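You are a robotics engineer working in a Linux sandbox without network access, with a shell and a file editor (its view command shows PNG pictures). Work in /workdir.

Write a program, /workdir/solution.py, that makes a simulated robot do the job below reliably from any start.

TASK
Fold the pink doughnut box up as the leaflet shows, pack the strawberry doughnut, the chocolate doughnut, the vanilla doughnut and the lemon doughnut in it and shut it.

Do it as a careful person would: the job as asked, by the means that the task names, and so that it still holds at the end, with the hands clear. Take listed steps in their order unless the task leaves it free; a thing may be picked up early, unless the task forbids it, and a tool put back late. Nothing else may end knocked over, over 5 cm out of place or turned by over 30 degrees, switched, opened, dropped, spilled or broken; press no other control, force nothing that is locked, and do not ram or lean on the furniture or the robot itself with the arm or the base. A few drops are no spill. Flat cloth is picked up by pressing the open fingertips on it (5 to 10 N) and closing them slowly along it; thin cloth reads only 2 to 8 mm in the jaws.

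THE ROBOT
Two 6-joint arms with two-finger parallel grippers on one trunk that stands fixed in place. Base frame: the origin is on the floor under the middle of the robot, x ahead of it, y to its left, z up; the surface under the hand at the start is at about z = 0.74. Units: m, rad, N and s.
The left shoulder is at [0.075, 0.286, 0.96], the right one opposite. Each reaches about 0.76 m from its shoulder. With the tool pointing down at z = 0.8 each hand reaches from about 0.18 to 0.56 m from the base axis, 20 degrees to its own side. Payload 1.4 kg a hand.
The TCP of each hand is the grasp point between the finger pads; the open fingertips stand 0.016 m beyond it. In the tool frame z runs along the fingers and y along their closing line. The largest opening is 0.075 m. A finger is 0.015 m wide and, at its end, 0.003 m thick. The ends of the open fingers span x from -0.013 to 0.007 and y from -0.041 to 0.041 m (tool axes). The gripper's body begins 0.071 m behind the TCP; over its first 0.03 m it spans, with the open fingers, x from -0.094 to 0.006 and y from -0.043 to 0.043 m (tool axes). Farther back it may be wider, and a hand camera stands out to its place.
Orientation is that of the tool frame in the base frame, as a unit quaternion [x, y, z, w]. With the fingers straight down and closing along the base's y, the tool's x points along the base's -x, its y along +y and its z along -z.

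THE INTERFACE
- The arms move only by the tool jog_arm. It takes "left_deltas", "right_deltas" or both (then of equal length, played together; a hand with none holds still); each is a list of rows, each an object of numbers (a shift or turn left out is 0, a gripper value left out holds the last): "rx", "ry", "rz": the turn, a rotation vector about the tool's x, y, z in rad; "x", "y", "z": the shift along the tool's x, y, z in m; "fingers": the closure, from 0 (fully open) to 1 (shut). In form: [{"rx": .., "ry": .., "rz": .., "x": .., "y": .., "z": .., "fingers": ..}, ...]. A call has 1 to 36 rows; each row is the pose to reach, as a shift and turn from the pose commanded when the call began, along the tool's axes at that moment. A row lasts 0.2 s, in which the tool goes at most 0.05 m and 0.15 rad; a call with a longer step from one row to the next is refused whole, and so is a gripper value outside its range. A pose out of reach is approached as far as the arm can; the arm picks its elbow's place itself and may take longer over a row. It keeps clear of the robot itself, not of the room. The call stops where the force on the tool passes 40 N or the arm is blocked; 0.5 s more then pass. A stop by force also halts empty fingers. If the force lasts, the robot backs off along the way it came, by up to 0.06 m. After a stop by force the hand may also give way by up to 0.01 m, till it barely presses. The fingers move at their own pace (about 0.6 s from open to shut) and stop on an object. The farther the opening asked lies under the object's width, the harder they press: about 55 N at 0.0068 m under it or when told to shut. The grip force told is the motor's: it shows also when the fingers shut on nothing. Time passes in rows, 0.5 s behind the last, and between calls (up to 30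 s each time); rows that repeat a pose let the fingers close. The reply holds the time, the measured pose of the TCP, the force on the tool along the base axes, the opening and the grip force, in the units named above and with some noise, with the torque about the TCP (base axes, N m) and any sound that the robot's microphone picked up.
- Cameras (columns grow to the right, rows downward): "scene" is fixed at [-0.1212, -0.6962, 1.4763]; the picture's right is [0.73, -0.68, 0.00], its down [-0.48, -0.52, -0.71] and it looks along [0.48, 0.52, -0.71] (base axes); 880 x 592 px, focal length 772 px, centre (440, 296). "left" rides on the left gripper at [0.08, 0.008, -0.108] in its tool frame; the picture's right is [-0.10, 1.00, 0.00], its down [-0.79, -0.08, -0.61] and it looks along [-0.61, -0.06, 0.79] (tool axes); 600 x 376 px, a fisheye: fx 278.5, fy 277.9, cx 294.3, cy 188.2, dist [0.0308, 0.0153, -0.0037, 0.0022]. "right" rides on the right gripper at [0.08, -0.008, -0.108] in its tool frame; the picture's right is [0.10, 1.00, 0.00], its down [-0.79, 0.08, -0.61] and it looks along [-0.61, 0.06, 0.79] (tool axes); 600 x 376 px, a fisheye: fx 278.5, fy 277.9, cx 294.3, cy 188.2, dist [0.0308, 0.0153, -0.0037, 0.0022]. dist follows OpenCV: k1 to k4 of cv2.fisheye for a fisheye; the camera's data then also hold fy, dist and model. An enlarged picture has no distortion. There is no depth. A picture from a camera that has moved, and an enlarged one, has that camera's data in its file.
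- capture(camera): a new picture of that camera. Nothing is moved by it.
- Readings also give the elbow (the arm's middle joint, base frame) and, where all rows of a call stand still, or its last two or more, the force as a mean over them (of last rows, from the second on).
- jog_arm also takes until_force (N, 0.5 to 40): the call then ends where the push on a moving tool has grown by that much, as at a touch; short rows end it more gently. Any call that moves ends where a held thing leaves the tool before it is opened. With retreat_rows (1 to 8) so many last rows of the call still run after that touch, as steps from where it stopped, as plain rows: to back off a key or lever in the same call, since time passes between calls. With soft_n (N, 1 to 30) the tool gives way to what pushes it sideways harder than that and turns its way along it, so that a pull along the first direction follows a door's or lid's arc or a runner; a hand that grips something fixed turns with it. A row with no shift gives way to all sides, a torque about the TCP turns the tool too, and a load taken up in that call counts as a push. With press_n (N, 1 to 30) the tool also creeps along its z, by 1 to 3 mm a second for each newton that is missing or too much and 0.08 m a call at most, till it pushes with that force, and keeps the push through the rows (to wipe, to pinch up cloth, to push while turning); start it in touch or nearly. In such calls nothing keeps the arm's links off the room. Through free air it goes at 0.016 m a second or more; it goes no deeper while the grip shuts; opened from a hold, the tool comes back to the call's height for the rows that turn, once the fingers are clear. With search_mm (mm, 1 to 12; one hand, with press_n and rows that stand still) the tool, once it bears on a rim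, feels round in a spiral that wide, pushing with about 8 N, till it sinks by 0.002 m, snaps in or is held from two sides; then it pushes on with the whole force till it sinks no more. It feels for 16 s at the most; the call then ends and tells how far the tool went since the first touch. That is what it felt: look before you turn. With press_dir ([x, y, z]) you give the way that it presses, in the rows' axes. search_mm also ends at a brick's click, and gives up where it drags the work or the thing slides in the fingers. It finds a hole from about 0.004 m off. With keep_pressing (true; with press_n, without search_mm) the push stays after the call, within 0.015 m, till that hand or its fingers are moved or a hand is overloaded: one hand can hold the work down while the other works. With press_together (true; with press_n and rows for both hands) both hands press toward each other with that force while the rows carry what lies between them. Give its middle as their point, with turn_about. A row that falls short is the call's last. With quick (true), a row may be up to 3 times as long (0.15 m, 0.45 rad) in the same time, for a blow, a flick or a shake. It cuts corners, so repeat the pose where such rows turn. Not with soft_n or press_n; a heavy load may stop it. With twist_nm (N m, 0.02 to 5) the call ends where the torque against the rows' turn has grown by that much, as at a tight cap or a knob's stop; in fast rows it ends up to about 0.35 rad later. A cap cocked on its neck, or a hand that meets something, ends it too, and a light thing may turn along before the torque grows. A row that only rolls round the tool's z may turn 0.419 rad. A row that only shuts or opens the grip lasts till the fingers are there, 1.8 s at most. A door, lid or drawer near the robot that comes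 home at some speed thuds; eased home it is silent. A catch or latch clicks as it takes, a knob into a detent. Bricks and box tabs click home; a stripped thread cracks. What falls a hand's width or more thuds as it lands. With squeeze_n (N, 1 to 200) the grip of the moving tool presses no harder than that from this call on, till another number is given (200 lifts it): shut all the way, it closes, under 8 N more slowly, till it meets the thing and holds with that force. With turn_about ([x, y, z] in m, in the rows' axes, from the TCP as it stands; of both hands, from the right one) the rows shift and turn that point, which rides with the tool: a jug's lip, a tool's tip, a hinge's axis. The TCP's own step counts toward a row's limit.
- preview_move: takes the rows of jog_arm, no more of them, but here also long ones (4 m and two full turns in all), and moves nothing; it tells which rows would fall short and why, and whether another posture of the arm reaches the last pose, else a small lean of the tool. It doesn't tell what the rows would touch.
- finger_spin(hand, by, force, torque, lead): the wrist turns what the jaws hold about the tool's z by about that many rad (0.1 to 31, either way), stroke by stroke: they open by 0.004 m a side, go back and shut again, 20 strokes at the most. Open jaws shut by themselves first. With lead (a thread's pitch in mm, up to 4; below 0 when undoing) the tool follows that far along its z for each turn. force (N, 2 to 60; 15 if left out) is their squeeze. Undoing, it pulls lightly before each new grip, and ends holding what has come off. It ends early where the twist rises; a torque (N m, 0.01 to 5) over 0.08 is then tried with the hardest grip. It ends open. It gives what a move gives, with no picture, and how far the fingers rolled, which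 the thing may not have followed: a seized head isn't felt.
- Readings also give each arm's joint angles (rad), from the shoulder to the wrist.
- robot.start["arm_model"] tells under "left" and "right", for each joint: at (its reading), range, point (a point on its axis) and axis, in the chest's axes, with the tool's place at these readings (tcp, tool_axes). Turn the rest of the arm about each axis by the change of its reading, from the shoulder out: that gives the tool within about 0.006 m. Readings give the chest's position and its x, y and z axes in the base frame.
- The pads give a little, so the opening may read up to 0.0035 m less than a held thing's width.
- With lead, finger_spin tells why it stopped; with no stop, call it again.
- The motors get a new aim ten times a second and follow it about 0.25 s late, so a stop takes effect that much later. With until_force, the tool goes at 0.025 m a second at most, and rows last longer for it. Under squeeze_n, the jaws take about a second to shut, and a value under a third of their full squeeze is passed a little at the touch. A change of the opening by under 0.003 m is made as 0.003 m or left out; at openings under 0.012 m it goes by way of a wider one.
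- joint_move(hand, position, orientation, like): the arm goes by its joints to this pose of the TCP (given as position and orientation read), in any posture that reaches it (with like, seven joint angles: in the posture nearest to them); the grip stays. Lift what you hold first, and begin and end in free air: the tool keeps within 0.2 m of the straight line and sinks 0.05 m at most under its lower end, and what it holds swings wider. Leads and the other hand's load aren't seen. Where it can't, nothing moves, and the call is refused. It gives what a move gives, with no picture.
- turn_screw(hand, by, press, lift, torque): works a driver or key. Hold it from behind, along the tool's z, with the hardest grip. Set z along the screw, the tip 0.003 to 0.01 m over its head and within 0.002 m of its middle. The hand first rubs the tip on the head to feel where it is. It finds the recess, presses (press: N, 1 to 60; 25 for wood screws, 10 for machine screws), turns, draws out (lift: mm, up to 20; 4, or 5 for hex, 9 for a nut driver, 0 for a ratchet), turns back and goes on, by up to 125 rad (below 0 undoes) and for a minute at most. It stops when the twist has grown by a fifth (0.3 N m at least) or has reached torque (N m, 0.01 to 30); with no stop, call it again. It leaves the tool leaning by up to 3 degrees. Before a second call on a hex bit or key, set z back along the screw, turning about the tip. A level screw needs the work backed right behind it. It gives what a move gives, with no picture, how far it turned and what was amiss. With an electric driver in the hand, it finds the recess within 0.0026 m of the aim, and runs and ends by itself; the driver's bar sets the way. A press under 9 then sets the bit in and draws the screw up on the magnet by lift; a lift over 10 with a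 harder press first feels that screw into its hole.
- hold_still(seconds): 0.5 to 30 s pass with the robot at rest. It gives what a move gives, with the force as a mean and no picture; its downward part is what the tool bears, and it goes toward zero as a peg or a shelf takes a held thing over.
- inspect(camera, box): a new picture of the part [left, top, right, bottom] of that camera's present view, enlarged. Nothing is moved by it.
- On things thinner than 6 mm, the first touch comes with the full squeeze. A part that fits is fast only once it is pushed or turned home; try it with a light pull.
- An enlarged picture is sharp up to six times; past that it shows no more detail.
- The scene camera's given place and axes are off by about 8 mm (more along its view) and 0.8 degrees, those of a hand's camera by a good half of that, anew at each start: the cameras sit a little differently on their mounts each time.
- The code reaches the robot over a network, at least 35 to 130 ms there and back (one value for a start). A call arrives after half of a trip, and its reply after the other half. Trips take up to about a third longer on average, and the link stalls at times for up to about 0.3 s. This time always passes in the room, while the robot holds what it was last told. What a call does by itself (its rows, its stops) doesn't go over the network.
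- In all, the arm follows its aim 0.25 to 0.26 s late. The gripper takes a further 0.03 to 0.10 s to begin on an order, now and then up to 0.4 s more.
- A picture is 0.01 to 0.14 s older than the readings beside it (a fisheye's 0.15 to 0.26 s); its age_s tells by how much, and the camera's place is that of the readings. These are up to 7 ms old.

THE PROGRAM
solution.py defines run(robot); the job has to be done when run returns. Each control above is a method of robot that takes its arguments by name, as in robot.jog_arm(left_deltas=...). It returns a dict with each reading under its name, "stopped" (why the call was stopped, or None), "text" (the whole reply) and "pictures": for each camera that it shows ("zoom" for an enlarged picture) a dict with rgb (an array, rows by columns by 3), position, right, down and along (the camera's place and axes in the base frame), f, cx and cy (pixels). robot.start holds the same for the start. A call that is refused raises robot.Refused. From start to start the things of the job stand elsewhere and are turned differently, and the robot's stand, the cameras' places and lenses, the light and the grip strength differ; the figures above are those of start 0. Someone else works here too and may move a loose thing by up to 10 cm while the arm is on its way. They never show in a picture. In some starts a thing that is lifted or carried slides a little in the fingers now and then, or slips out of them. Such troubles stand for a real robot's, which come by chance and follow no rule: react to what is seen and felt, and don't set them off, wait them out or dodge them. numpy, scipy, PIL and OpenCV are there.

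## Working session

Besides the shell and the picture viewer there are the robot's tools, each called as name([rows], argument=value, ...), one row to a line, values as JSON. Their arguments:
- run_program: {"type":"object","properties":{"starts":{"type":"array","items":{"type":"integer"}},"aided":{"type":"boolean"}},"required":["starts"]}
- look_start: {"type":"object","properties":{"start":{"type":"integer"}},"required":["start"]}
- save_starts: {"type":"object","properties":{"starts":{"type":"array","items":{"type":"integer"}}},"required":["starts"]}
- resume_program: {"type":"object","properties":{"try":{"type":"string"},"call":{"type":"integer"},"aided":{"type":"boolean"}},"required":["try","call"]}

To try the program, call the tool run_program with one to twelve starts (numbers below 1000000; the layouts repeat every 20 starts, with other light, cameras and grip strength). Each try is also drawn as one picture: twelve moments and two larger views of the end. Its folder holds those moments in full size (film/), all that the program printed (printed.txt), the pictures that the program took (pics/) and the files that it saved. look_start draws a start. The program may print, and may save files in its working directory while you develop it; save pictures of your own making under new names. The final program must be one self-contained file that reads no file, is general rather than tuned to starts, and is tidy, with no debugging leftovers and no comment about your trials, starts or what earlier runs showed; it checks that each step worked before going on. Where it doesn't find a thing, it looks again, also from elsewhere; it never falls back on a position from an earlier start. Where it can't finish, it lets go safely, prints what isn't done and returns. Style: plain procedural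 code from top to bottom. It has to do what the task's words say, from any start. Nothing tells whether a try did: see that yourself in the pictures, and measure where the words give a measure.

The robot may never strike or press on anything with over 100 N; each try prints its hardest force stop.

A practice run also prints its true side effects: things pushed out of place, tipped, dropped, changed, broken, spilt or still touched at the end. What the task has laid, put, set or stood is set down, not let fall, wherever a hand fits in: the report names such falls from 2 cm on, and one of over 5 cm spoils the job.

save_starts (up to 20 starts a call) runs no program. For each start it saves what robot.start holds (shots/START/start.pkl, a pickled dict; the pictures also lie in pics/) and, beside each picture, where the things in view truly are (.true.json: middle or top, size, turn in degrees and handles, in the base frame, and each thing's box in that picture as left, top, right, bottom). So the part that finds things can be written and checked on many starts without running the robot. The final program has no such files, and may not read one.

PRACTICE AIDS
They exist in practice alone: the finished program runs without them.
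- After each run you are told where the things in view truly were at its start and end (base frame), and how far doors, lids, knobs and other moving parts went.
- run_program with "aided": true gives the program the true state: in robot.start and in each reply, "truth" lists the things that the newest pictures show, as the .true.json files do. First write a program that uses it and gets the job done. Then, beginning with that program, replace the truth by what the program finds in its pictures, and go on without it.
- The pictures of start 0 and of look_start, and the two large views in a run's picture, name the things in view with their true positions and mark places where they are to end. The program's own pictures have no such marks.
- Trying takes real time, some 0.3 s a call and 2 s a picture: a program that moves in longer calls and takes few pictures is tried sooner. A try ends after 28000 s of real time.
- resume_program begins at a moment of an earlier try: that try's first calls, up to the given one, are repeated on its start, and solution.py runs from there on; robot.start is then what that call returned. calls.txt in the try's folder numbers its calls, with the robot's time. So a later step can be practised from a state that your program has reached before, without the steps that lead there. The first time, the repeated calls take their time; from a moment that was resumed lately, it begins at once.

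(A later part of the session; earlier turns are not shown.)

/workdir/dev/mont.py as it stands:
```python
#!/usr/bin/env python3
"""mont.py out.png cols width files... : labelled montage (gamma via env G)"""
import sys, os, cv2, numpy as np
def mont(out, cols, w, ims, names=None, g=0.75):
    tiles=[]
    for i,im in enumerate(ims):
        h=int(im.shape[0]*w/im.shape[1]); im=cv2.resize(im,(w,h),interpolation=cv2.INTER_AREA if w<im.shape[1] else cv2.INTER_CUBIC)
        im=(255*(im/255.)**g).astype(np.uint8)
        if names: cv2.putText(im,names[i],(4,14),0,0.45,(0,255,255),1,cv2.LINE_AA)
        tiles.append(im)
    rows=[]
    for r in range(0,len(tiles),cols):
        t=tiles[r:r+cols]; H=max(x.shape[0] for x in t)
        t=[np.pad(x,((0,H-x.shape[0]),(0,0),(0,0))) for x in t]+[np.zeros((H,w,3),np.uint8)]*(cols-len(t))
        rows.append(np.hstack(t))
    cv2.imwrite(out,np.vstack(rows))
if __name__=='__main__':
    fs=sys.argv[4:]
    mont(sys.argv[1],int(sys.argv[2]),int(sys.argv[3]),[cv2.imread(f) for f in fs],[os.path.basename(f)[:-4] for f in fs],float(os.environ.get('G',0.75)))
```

run_program(starts=[0], aided=true)

```text
start 0: the program ran to its end; ended at 62 s after 38 calls; force stops 1, the hardest at 49 N; side effects: doughnut box is still touched; picture: runs/006_start0/film.png
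truly, at the start (base frame, m): pink doughnut box middle [0.413, -0.238, 0.741], turned -176.0 degrees; strawberry doughnut middle [0.336, 0.124, 0.755], turned -171.0 degrees; pink doughnut box inside top [0.413, -0.24, 0.743], turned -176.0 degrees; chocolate doughnut middle [0.35, 0.04, 0.755], turned -101.0 degrees; vanilla doughnut middle [0.421, 0.138, 0.754], turned -31.0 degrees; lemon doughnut middle [0.434, 0.054, 0.755], turned 39.0 degrees; pink doughnut box right front ear middle [0.289, -0.124, 0.741], turned to -0.0 degrees (shut 90.0, open 0.0); pink doughnut box right side middle [0.298, -0.247, 0.741], turned to 0.0 degrees (shut 90.0, open 0.0); pink doughnut box front wall middle [0.404, -0.118, 0.741], turned to -0.0 degrees (shut 90.0, open 0.0); pink doughnut box wall top middle [0.402, -0.09, 0.741], turned to 0.0 degrees (shut 90.0, open 0.0); doughnut tray middle [0.385, 0.089, 0.745], turned -81.0 degrees; pink doughnut box inner wall middle [0.4, -0.064, 0.741], turned to 0.0 degrees (shut 90.0, open 0.0); pink doughnut box left front ear middle [0.519, -0.108, 0.741], turned to -0.0 degrees (shut 90.0, open 0.0); pink doughnut box right back ear middle [0.307, -0.366, 0.741], turned to 0.0 degrees (shut 90.0, open 0.0); pink doughnut box left side middle [0.528, -0.23, 0.741], turned to 0.0 degrees (shut 90.0, open 0.0); pink doughnut box back wall middle [0.422, -0.359, 0.741], turned to 0.0 degrees (shut 90.0, open 0.0)
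truly, at the end (base frame, m): pink doughnut box middle [0.418, -0.245, 0.741], turned -176.0 degrees; strawberry doughnut middle [0.336, 0.124, 0.755], turned -171.0 degrees; pink doughnut box inside top [0.418, -0.247, 0.743], turned -176.0 degrees; chocolate doughnut middle [0.35, 0.04, 0.755], turned -101.0 degrees; vanilla doughnut middle [0.421, 0.138, 0.754], turned -31.0 degrees; lemon doughnut middle [0.434, 0.054, 0.755], turned 39.0 degrees; pink doughnut box front wall middle [0.41, -0.124, 0.742], turned to 0.0 degrees (shut 90.0, open 0.0); pink doughnut box left side middle [0.534, -0.238, 0.742], turned to 0.0 degrees (shut 90.0, open 0.0); pink doughnut box right side middle [0.303, -0.252, 0.742], turned to 0.0 degrees (shut 90.0, open 0.0); pink doughnut box wall top middle [0.409, -0.097, 0.742], turned to -0.0 degrees (shut 90.0, open 0.0); pink doughnut box left front ear middle [0.526, -0.115, 0.742], turned to 0.0 degrees (shut 90.0, open 0.0); pink doughnut box inner wall middle [0.407, -0.07, 0.742], turned to -0.0 degrees (shut 90.0, open 0.0); pink doughnut box right back ear middle [0.31, -0.372, 0.742], turned to 0.0 degrees (shut 90.0, open 0.0); pink doughnut box right front ear middle [0.295, -0.13, 0.742], turned to 0.0 degrees (shut 90.0, open 0.0); pink doughnut box back wall middle [0.426, -0.365, 0.741], turned to -0.0 degrees (shut 90.0, open 0.0); pink doughnut box left back ear middle [0.541, -0.358, 0.742], turned to 0.0 degrees (shut 90.0, open 0.0)
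truly, parts that move: pink doughnut box right front ear turns from 90 (shut) to 0 (open) degrees: -0 at the start, -0 to -0 on the way, 0 at the end; pink doughnut box right side turns from 90 (shut) to 0 (open) degrees: 0 at the start, 0 to 0 on the way, 0 at the end; pink doughnut box front wall turns from 90 (shut) to 0 (open) degrees: -0 at the start, -0 to -0 on the way, 0 at the end; pink doughnut box wall top turns from 90 (shut) to 0 (open) degrees: 0 at the start, 0 to 0 on the way, -0 at the end; pink doughnut box inner wall turns from 90 (shut) to 0 (open) degrees: 0 at the start, 0 to 0 on the way, -0 at the end; pink doughnut box left front ear turns from 90 (shut) to 0 (open) degrees: -0 at the start, -0 to -0 on the way, 0 at the end; pink doughnut box right back ear turns from 90 (shut) to 0 (open) degrees: 0 at the start, 0 to 0 on the way, 0 at the end; pink doughnut box left side turns from 90 (shut) to 0 (open) degrees: 0 at the start, 0 to 0 on the way, 0 at the end
left 0.9355828220858896
right 0.9042316258351893
scene 0.9485458612975392
no reach left 0
left 1 miss [ 0.3  2.4 -3.1] 0.98 [ 8.7  2.  -1.9] True
no reach left 2
left 3 miss [-2.4 -1.4  1.6] 0.87 [0.9 1.3 0.7] True
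[ 19.   17.  -12.2   2.8  -3.3 -27.9  -1.9  -0.9  -3.4  -3.2   2.7   1.9] [[-0.4 -1.1  0.9 -1.1  0.2  0.3]
 [ 1.1  1.   1.   1.   1.   1.1]]
right 0 miss [-1.   0.5 -0.5] 0.99 [ 2.9 -0.1 -4.8] 
right 1 miss [-2.7  0.3 -3.1] 0.90 [-5.5  3.6  0.8] True
no reach right 2
right 3 miss [-0.6 -0.2 -0. ] 0.89 [ 1.  -0.2  0.7] True
[ 20.2 -22.    7.9 -79.9 -17.1 -58.5  -6.2   0.6  -0.7  -2.1  -6.8   3.4] [[-0.4 -0.7 -1.2 -0.3  0.9  0.7]
 [ 1.1  1.   1.   1.   0.9  1.2]]
[ 428.2 -231.7   85.8]
room 0.027813093750153395
holder [34.3 30.9  2.3]
room 0.07268797993838971 0.3459006125618136
down [-153.6   -1.3    2.3] [-7.2, -2.5, 22.5]
stopped: stopped in row 6 (right hand): the force on the tool passed its limit at 49 N (the readings are from after the stop); the commanded pose is now the measured one
edge [-153.5   -1.4    2.2] [-6.0, 0.6, 13.7]
47 edge {} ([0.418, -0.245, 0.741], 4.0, 0)
8 [-150.5    1.2   11. ] [-0.7, -0.9, -3.7]
48  {} ([0.418, -0.245, 0.741], 4.0, 0)
16 [-152.2   -0.3   16.2] [-0.3, 0.5, -3.3]
49  {} ([0.418, -0.245, 0.741], 4.0, 0)
30 [-155.7   -3.6   22.2] [-1.0, 0.2, -3.3]
51  {} ([0.418, -0.245, 0.741], 4.0, 0)
45 [-152.1   -5.8   30.1] [-0.8, 0.3, -2.5]
52  {} ([0.418, -0.245, 0.741], 4.0, 0)
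60 [-142.1   -6.2   37.6] [-1.0, 1.1, -2.7]
54  {} ([0.418, -0.245, 0.741], 4.0, 0)
75 [-131.6   -4.9   40.7] [-2.2, -0.3, 0.4]
55  {} ([0.418, -0.245, 0.741], 4.0, 0)
90 [-118.   -5.   43.] [-3.3, 0.6, 1.1]
57  {} ([0.418, -0.245, 0.741], 4.0, 0)
58 free {} ([0.418, -0.245, 0.741], 4.0, 0)
58 free {} ([0.418, -0.245, 0.741], 4.0, 0)
```

```bash
cd /workdir; d=runs/006_start0; ls $d/pics/*zoom.png; G=0.6 python3 dev/mont.py pics/a.png 2 700 $(ls $d/pics/*zoom.png | tail -5 | head -2) $d/film/08*.png $d/film/09*.png
```

```text
runs/006_start0/pics/005_zoom.png
runs/006_start0/pics/008_zoom.png
runs/006_start0/pics/016_zoom.png
runs/006_start0/pics/020_zoom.png
runs/006_start0/pics/028_zoom.png
runs/006_start0/pics/030_zoom.png
runs/006_start0/pics/034_zoom.png
runs/006_start0/pics/037_zoom.png
runs/006_start0/pics/042_zoom.png
```

View /workdir/pics/a.png

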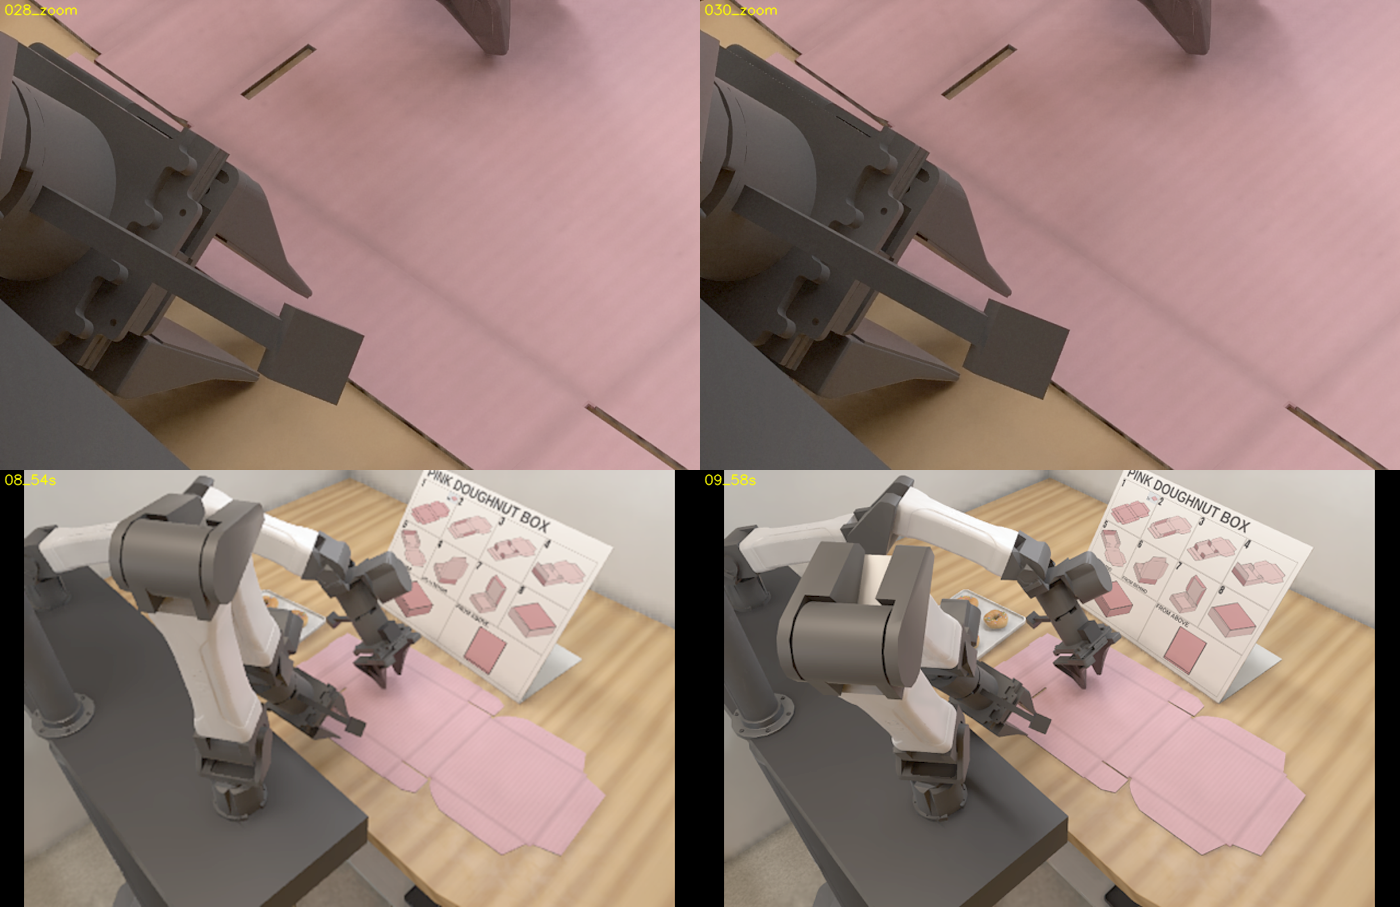

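```bash
cd /workdir && ls -la . src dev runs && cat mk.sh && wc -l src/*.py dev/*.py
```

```text
.:
total 76
drwxr-xr-x  8 agent agent  4096 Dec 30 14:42 .
drwxr-xr-x 22 root  root   4096 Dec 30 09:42 ..
drwxr-xr-x  2 agent agent  4096 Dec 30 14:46 dev
-rwxr-xr-x  1 agent agent   102 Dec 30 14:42 mk.sh
drwxr-xr-x  2 agent agent  4096 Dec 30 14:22 pics
drwxr-xr-x  7 agent agent  4096 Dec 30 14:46 runs
drwxr-xr-x 22 agent agent  4096 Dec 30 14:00 shots
-rw-r--r--  1 agent agent 33099 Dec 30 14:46 solution.py
drwxr-xr-x  2 agent agent  4096 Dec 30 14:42 src
drwxr-xr-x  3 agent agent  4096 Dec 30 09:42 start0

dev:
total 30104
drwxr-xr-x 2 agent agent     4096 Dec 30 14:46 .
drwxr-xr-x 8 agent agent     4096 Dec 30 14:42 ..
-rw-r--r-- 1 agent agent     2299 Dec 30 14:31 cal1.py
-rw-r--r-- 1 agent agent 30737596 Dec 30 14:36 cal2.pkl
-rw-r--r-- 1 agent agent     2362 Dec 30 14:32 cal2.py
-rw-r--r-- 1 agent agent     1168 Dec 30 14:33 cal3.py
-rw-r--r-- 1 agent agent      330 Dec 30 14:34 cal4.py
-rw-r--r-- 1 agent agent     2125 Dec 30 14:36 cal5.py
-rw-r--r-- 1 agent agent     1560 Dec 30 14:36 cal6.py
-rw-r--r-- 1 agent agent     3167 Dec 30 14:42 dbg.py
-rw-r--r-- 1 agent agent     1105 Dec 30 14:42 exp1.py
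-rw-r--r-- 1 agent agent     2102 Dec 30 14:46 exp2.py
-rw-r--r-- 1 agent agent     2636 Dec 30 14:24 exp_cal.py
-rw-r--r-- 1 agent agent     4077 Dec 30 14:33 fit0.py
-rw-r--r-- 1 agent agent     2285 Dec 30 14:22 geom0.py
-rw-r--r-- 1 agent agent     1171 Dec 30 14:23 kin0.py
-rw-r--r-- 1 agent agent     1002 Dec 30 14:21 mont.py
-rw-r--r-- 1 agent agent      999 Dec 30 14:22 rect.py
-rw-r--r-- 1 agent agent      795 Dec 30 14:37 stiff.py
-rw-r--r-- 1 agent agent      551 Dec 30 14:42 t_fit.py
-rw-r--r-- 1 agent agent      800 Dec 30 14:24 t_kin.py
-rw-r--r-- 1 agent agent     1548 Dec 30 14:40 tips.py

runs:
total 28
drwxr-xr-x 7 agent agent 4096 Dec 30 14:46 .
drwxr-xr-x 8 agent agent 4096 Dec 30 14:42 ..
drwxr-xr-x 4 agent agent 4096 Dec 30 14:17 002_start0
drwxr-xr-x 4 agent agent 4096 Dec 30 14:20 003_start0
drwxr-xr-x 4 agent agent 4096 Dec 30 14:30 004_start2
drwxr-xr-x 4 agent agent 4096 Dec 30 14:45 005_start2
drwxr-xr-x 4 agent agent 4096 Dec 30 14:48 006_start0

src:
total 44
drwxr-xr-x 2 agent agent  4096 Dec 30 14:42 .
drwxr-xr-x 8 agent agent  4096 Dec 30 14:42 ..
-rw-r--r-- 1 agent agent  3925 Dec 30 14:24 a_kin.py
-rw-r--r-- 1 agent agent  2836 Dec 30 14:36 b_box.py
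-rw-r--r-- 1 agent agent  4270 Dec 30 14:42 c_model.py
-rw-r--r-- 1 agent agent 10811 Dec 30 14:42 d_see.py
-rw-r--r-- 1 agent agent  5988 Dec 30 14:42 e_move.py
#!/bin/sh
cd /workdir; cat src/[a-e]_*.py dev/dbg.py "$@" > solution.py; python3 -c "import solution"
  112 src/a_kin.py
   51 src/b_box.py
  107 src/c_model.py
  210 src/d_see.py
  134 src/e_move.py
   36 dev/cal1.py
   35 dev/cal2.py
   18 dev/cal3.py
    5 dev/cal4.py
   27 dev/cal5.py
   18 dev/cal6.py
   54 dev/dbg.py
   17 dev/exp1.py
   30 dev/exp2.py
   49 dev/exp_cal.py
   64 dev/fit0.py
   24 dev/geom0.py
   21 dev/kin0.py
   19 dev/mont.py
   19 dev/rect.py
   13 dev/stiff.py
    8 dev/t_fit.py
   13 dev/t_kin.py
   24 dev/tips.py
 1108 total
```

```bash
cd /workdir && cat src/a_kin.py src/b_box.py src/c_model.py
```

```text
import cv2
import numpy as np
from scipy.spatial.transform import Rotation

HANDS = ("left", "right")
TABLE = 0.74
UP = np.array([0.0, 0.0, 1.0])


# ---------------------------------------------------------------- frames

def unit(v):
    v = np.asarray(v, float)
    return v / np.linalg.norm(v)


def turn(axis, angle):
    return cv2.Rodrigues(unit(axis) * angle)[0]


def frame(R=np.eye(3), p=(0, 0, 0)):
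    T = np.eye(4)
    T[:3, :3], T[:3, 3] = R, p
    return T


def inverse(T):
    return frame(T[:3, :3].T, -T[:3, :3].T @ T[:3, 3])


def apply(T, points):
    return np.asarray(points, float) @ T[:3, :3].T + T[:3, 3]


def twist(v):
    """The frame of a small motion: shift v[:3] and rotation vector v[3:]."""
    return frame(cv2.Rodrigues(np.array(v[3:], float))[0], v[:3])


def untwist(T):
    return np.r_[T[:3, 3], Rotation.from_matrix(T[:3, :3]).as_rotvec()]


def swing(point, axis, angle):
    """The motion that turns about a line."""
    R = turn(axis, angle)
    return frame(R, np.asarray(point) - R @ point)


def on_table(x, y, yaw):
    return frame(turn(UP, yaw), (x, y, TABLE))


# ---------------------------------------------------------------- the arms' kinematics

ARM_BASE = {"left": np.array([0.06, 0.3, 0.96]), "right": np.array([0.06, -0.3, 0.96])}
SHOULDER, UPPER_ARM, WRIST = 0.02, 0.264, 0.074
FOREARM, FOREARM_BEND = np.hypot(0.245, 0.06), np.arctan2(0.06, 0.245)
WRIST_TO_TCP = np.array([0.044, 0.0, 0.1663])
JOINT_LOW = np.array([-2.5, -1.53, 0.04, -1.53, -1.53, -2.05])
JOINT_HIGH = np.array([2.5, 2.05, 3.05, 1.53, 1.53, 2.05])


def joints_read(reply, hand):
    """The six joint angles, counted alike for both arms."""
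    q = reply[hand + "_joint angles"]
    s = 1.0 if hand == "left" else -1.0
    return np.array([-s * q[0], q[1], q[3], q[4], s * (q[5] - np.pi / 2), s * q[6]])


def arm_chain(hand, q):
    """The tool's frame, and a point on each joint's axis with that axis."""
    out = np.array([np.cos(q[0]), np.sin(q[0]), 0.0])
    side = np.array([-out[1], out[0], 0.0])
    lean = (q[1], q[1] + q[2] - FOREARM_BEND, q[1] + q[2] + q[3])
    points = [ARM_BASE[hand], ARM_BASE[hand] + SHOULDER * out]
    for length, angle in zip((UPPER_ARM, FOREARM, WRIST), lean):
        points.append(points[-1] + length * (np.sin(angle) * out + np.cos(angle) * UP))
    link = np.sin(lean[2]) * out + np.cos(lean[2]) * UP
    across = np.cross(link, side)
    z = np.cos(q[4]) * link + np.sin(q[4]) * side
    y = np.cos(q[4]) * side - np.sin(q[4]) * link
    x = -np.cos(q[5]) * across - np.sin(q[5]) * y
    R = np.column_stack([x, np.cross(z, x), z])
    axes = np.array([UP, side, side, side, across, -z])
    return frame(R, points[-1] + R @ WRIST_TO_TCP), np.array(points + points[-1:]), axes


def forward(hand, q):
    return arm_chain(hand, q)[0]


def backward(hand, T):
    """The joint angles of a tool frame, and the room left to the nearest limit (below 0: out of reach)."""
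    R = T[:3, :3]
    w = T[:3, 3] - R @ WRIST_TO_TCP - ARM_BASE[hand]
    q1 = np.arctan2(w[1], w[0])
    out = np.array([np.cos(q1), np.sin(q1), 0.0])
    side = np.array([-out[1], out[0], 0.0])
    q5 = np.arcsin(np.clip(R[:, 2] @ side, -1, 1))
    lean = np.arctan2(R[:, 2] @ out, R[2, 2]) % (2 * np.pi)
    link = np.sin(lean) * out + np.cos(lean) * UP
    y = np.cos(q5) * side - np.sin(q5) * link
    across = -np.cos(lean) * out + np.sin(lean) * UP
    q6 = np.arctan2(-R[:, 0] @ y, -R[:, 0] @ across)
    r, h = (w - WRIST * link) @ out - SHOULDER, w[2] - WRIST * link[2]
    cosine = (r * r + h * h - UPPER_ARM ** 2 - FOREARM ** 2) / (2 * UPPER_ARM * FOREARM)
    bend = np.arccos(np.clip(cosine, -1, 1))
    q2 = np.arctan2(r, h) - np.arctan2(FOREARM * np.sin(bend), UPPER_ARM + FOREARM * np.cos(bend))
    q3 = bend + FOREARM_BEND
    q = np.array([q1, q2, q3, lean - q2 - q3, q5, q6])
    return q, min(np.min(q - JOINT_LOW), np.min(JOINT_HIGH - q), 3.0 * (0.96 - cosine))


# ---------------------------------------------------------------- the blank
# Box frame: origin on the table under the floor's middle, y to the front wall, x to the far side.

CARD = 0.003


def make_panels():
    """Each panel: its parent, a point on its crease, the way out from the crease, its flat outline."""
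    def mirrored(half):
        return half + [(-x, y) for x, y in half[::-1]]

    table = {
        "floor": (None, (0, 0), (0, 1), mirrored([(91.5, -96.5), (91.5, 96.5)])),
        "front": ("floor", (0, 96.5), (0, 1), mirrored([(90.5, 96.5), (92.3, 101), (92.3, 144.6)])),
        "top": ("front", (0, 144.6), (0, 1), mirrored([(88.3, 144.6), (88.3, 151.3)])),
        "inner": ("top", (0, 151.3), (0, 1), mirrored(
            [(88.4, 151.3), (85.4, 196.2), (67.6, 196.2), (65.9, 199.1), (34.5, 199.1), (32.8, 196.2)])),
        "back": ("floor", (0, -96.5), (0, -1), mirrored([(90.8, -144.5), (90.8, -96.5)])),
        "lid": ("back", (0, -144.5), (0, -1), mirrored([(87.3, -326.6), (87.3, -144.5)])),
        "flap": ("lid", (0, -326.6), (0, -1), mirrored([(70.5, -365.8), (81.8, -326.6)])),
    }
    for name, s in (("near", -1), ("far", 1)):
        for part, parent, point, way, outline in (
                ("side", "floor", (91.5, 0), (1, 0), [(91.5, -93.1), (138.9, -93.1), (138.9, 93.1), (91.5, 93.1)]),
                ("front ear", name + " side", (116, 93.1), (0, 1),
                 [(94.4, 93.1), (137, 93.1), (137, 132.5), (127.1, 152.1), (94.4, 152.1)]),
                ("back ear", name + " side", (116, -93.1), (0, -1),
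                 [(94.4, -147.7), (127.2, -147.7), (137, -128), (137, -93.1), (94.4, -93.1)]),
                ("wing", "lid", (87.3, -235), (1, 0),
                 [(87.3, -319.3), (126.6, -303.7), (126.6, -193.5), (118.6, -178), (111.1, -166.2), (102.9, -157.4),
                  (94.4, -151.5), (87.3, -150.2)])):
            table[name + " " + part] = (parent, (s * point[0], point[1]), (s * way[0], way[1]),
                                        [(s * x, y) for x, y in outline][::s])
    return {name: {"parent": parent, "point": np.r_[np.array(point) / 1000, CARD / 2], "way": np.r_[way, 0.0],
                   "axis": np.cross(np.r_[way, 0.0], UP), "outline": np.array(outline, float) / 1000}
            for name, (parent, point, way, outline) in table.items()}


PANELS = make_panels()
SLOTS = [np.array([(s * 31.9, 87.8), (s * 31.9, 92), (s * 68.5, 92), (s * 68.5, 87.8)][::s]) / 1000 for s in (-1, 1)]


def panel_frames(angles):
    """For each panel the motion from its flat place to its folded one, in the box frame."""
    frames = {"floor": np.eye(4)}
    for name, panel in PANELS.items():
        if panel["parent"]:
            frames[name] = frames[panel["parent"]] @ swing(panel["point"], panel["axis"], angles.get(name, 0.0))
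    return frames


# ---------------------------------------------------------------- what is known of the arms, cameras and box
# One estimate with its covariance holds each arm's errors, the cameras' mounts, the box's place and its creases.

CREASES = [name for name in PANELS if name != "floor"]
ARM_AT = {"left": 0, "right": 30}
SCENE_AT, BOX_AT, CREASE_AT = 60, 66, 69
# For each joint: zero error, camera mount, sag under load, play under load, play against the motor.
ARM_GUESS = np.r_[np.zeros(12), 0, 1.5, 0.3, 6, 5, 5, 0, 0, 0, 2, 1.5, 3, -3, -1.2, 0, -0.5, -1, -1] / 1000
ARM_DOUBT = np.r_[10, 30, 30, 40, 40, 40, 3, 3, 5, 8, 8, 8, 0.1, 1, 1.5, 4, 6, 6,
                  0.1, 0.1, 0.1, 1.5, 1.5, 3, 1.5, 0.7, 0.7, 0.7, 1, 1] / 1000
STIFFNESS = np.array([80.0, 80.0, 80.0, 40.0, 10.0, 10.0])
TIP = 0.016


def camera_frame(picture):
    U, _, V = np.linalg.svd(np.column_stack([picture["right"], picture["down"], picture["along"]]))
    return frame(U @ V, picture["position"])


def tool_read(reply, hand):
    return frame(Rotation.from_quat(reply[hand + "_orientation"]).as_matrix(), reply[hand + "_position"])


def new_state(robot):
    start = robot.start
    doubt = np.r_[ARM_DOUBT, ARM_DOUBT, 0.007, 0.007, 0.012, [0.012] * 3, 0.1, 0.1, 0.5, [0.002] * len(CREASES)]
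    S = {"robot": robot, "x": np.r_[ARM_GUESS, ARM_GUESS, np.zeros(9 + len(CREASES))], "P": np.diag(doubt ** 2),
         "q": {}, "aim": {}, "width": {}, "mount": {}, "drag": {}, "way": {}}
    note_readings(S, start)
    for hand in HANDS:
        S["aim"][hand] = S["q"][hand].copy()
        S["mount"][hand] = inverse(tool_read(start, hand)) @ camera_frame(start["pictures"][hand])
        S["drag"][hand] = np.array([np.zeros(6), np.ones(6)])
        S["way"][hand] = np.zeros(6)
    return S


def note_readings(S, reply):
    S["reply"] = reply
    for hand in HANDS:
        q = joints_read(reply, hand)
        T, points, axes = arm_chain(hand, q)
        J = np.c_[np.cross(axes, T[:3, 3] - points) / 0.0002, axes / 0.0015].T
        miss = np.r_[(reply[hand + "_position"] - T[:3, 3]) / 0.0002,
                     untwist(tool_read(reply, hand) @ inverse(T))[3:] / 0.0015]
        S["q"][hand] = q + np.linalg.solve(J.T @ J + np.eye(6) / 0.0015 ** 2, J.T @ miss)
        S["width"][hand] = reply[hand + "_grip_width"]


def joint_torques(hand, q, point, force):
    """The torques about the joints of a force that acts at a point of the tool."""
    T, points, axes = arm_chain(hand, q)
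    return np.sum(axes * np.cross(apply(T, point) - points, force), axis=1)


def weight_torques(hand, q):
    T, points, axes = arm_chain(hand, q)
    centres = np.array([(points[1] + points[2]) / 2, (points[2] + points[3]) / 2, 0.3 * points[3] + 0.7 * points[4],
                        apply(T, (-0.044, 0, -0.16)), apply(T, (-0.04, 0, -0.085))])
    weights = 9.81 * np.array([1.2, 1.0, 0.45, 0.4, 0.55])
    arms = np.einsum("jk,jlk->jl", axes, np.cross(centres[None] - points[:, None], -UP))
    return np.sum(arms * weights * (np.arange(2, 7)[None] > np.arange(6)[:, None]), axis=1)


def joint_errors(errors, load, lead):
    """How far the links lie from the motors' readings, under this load and with the aim leading by so much."""
    return (errors[:6] + errors[12:18] * load + errors[18:24] * np.tanh(load / 0.05)
            + errors[24:30] * np.tanh(lead / 0.005))


def arm_errors(S, hand):
    return S["x"][ARM_AT[hand]:ARM_AT[hand] + 30]


def true_joints(S, hand):
    q = S["q"][hand]
    return q + joint_errors(arm_errors(S, hand), weight_torques(hand, q), S["aim"][hand] - q)


def true_tool(S, hand):
    return forward(hand, true_joints(S, hand))


def box_frame(S):
    return on_table(*S["x"][BOX_AT:BOX_AT + 3])


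def crease_angles(S):
    return dict(zip(CREASES, S["x"][CREASE_AT:]))


def expect(S, index, value, doubt):
    """Replace what is known of one number by a guess."""
    S["x"][index] = value
    S["P"][index, :] = S["P"][:, index] = 0.0
    S["P"][index, index] = doubt ** 2


def expect_crease(S, name, degrees, doubt):
    expect(S, CREASE_AT + CREASES.index(name), np.radians(degrees), np.radians(doubt))


def box_may_have_moved(S, shift):
    for k, doubt in enumerate((shift, shift, 6 * shift)):
        S["P"][BOX_AT + k, BOX_AT + k] += doubt ** 2
```

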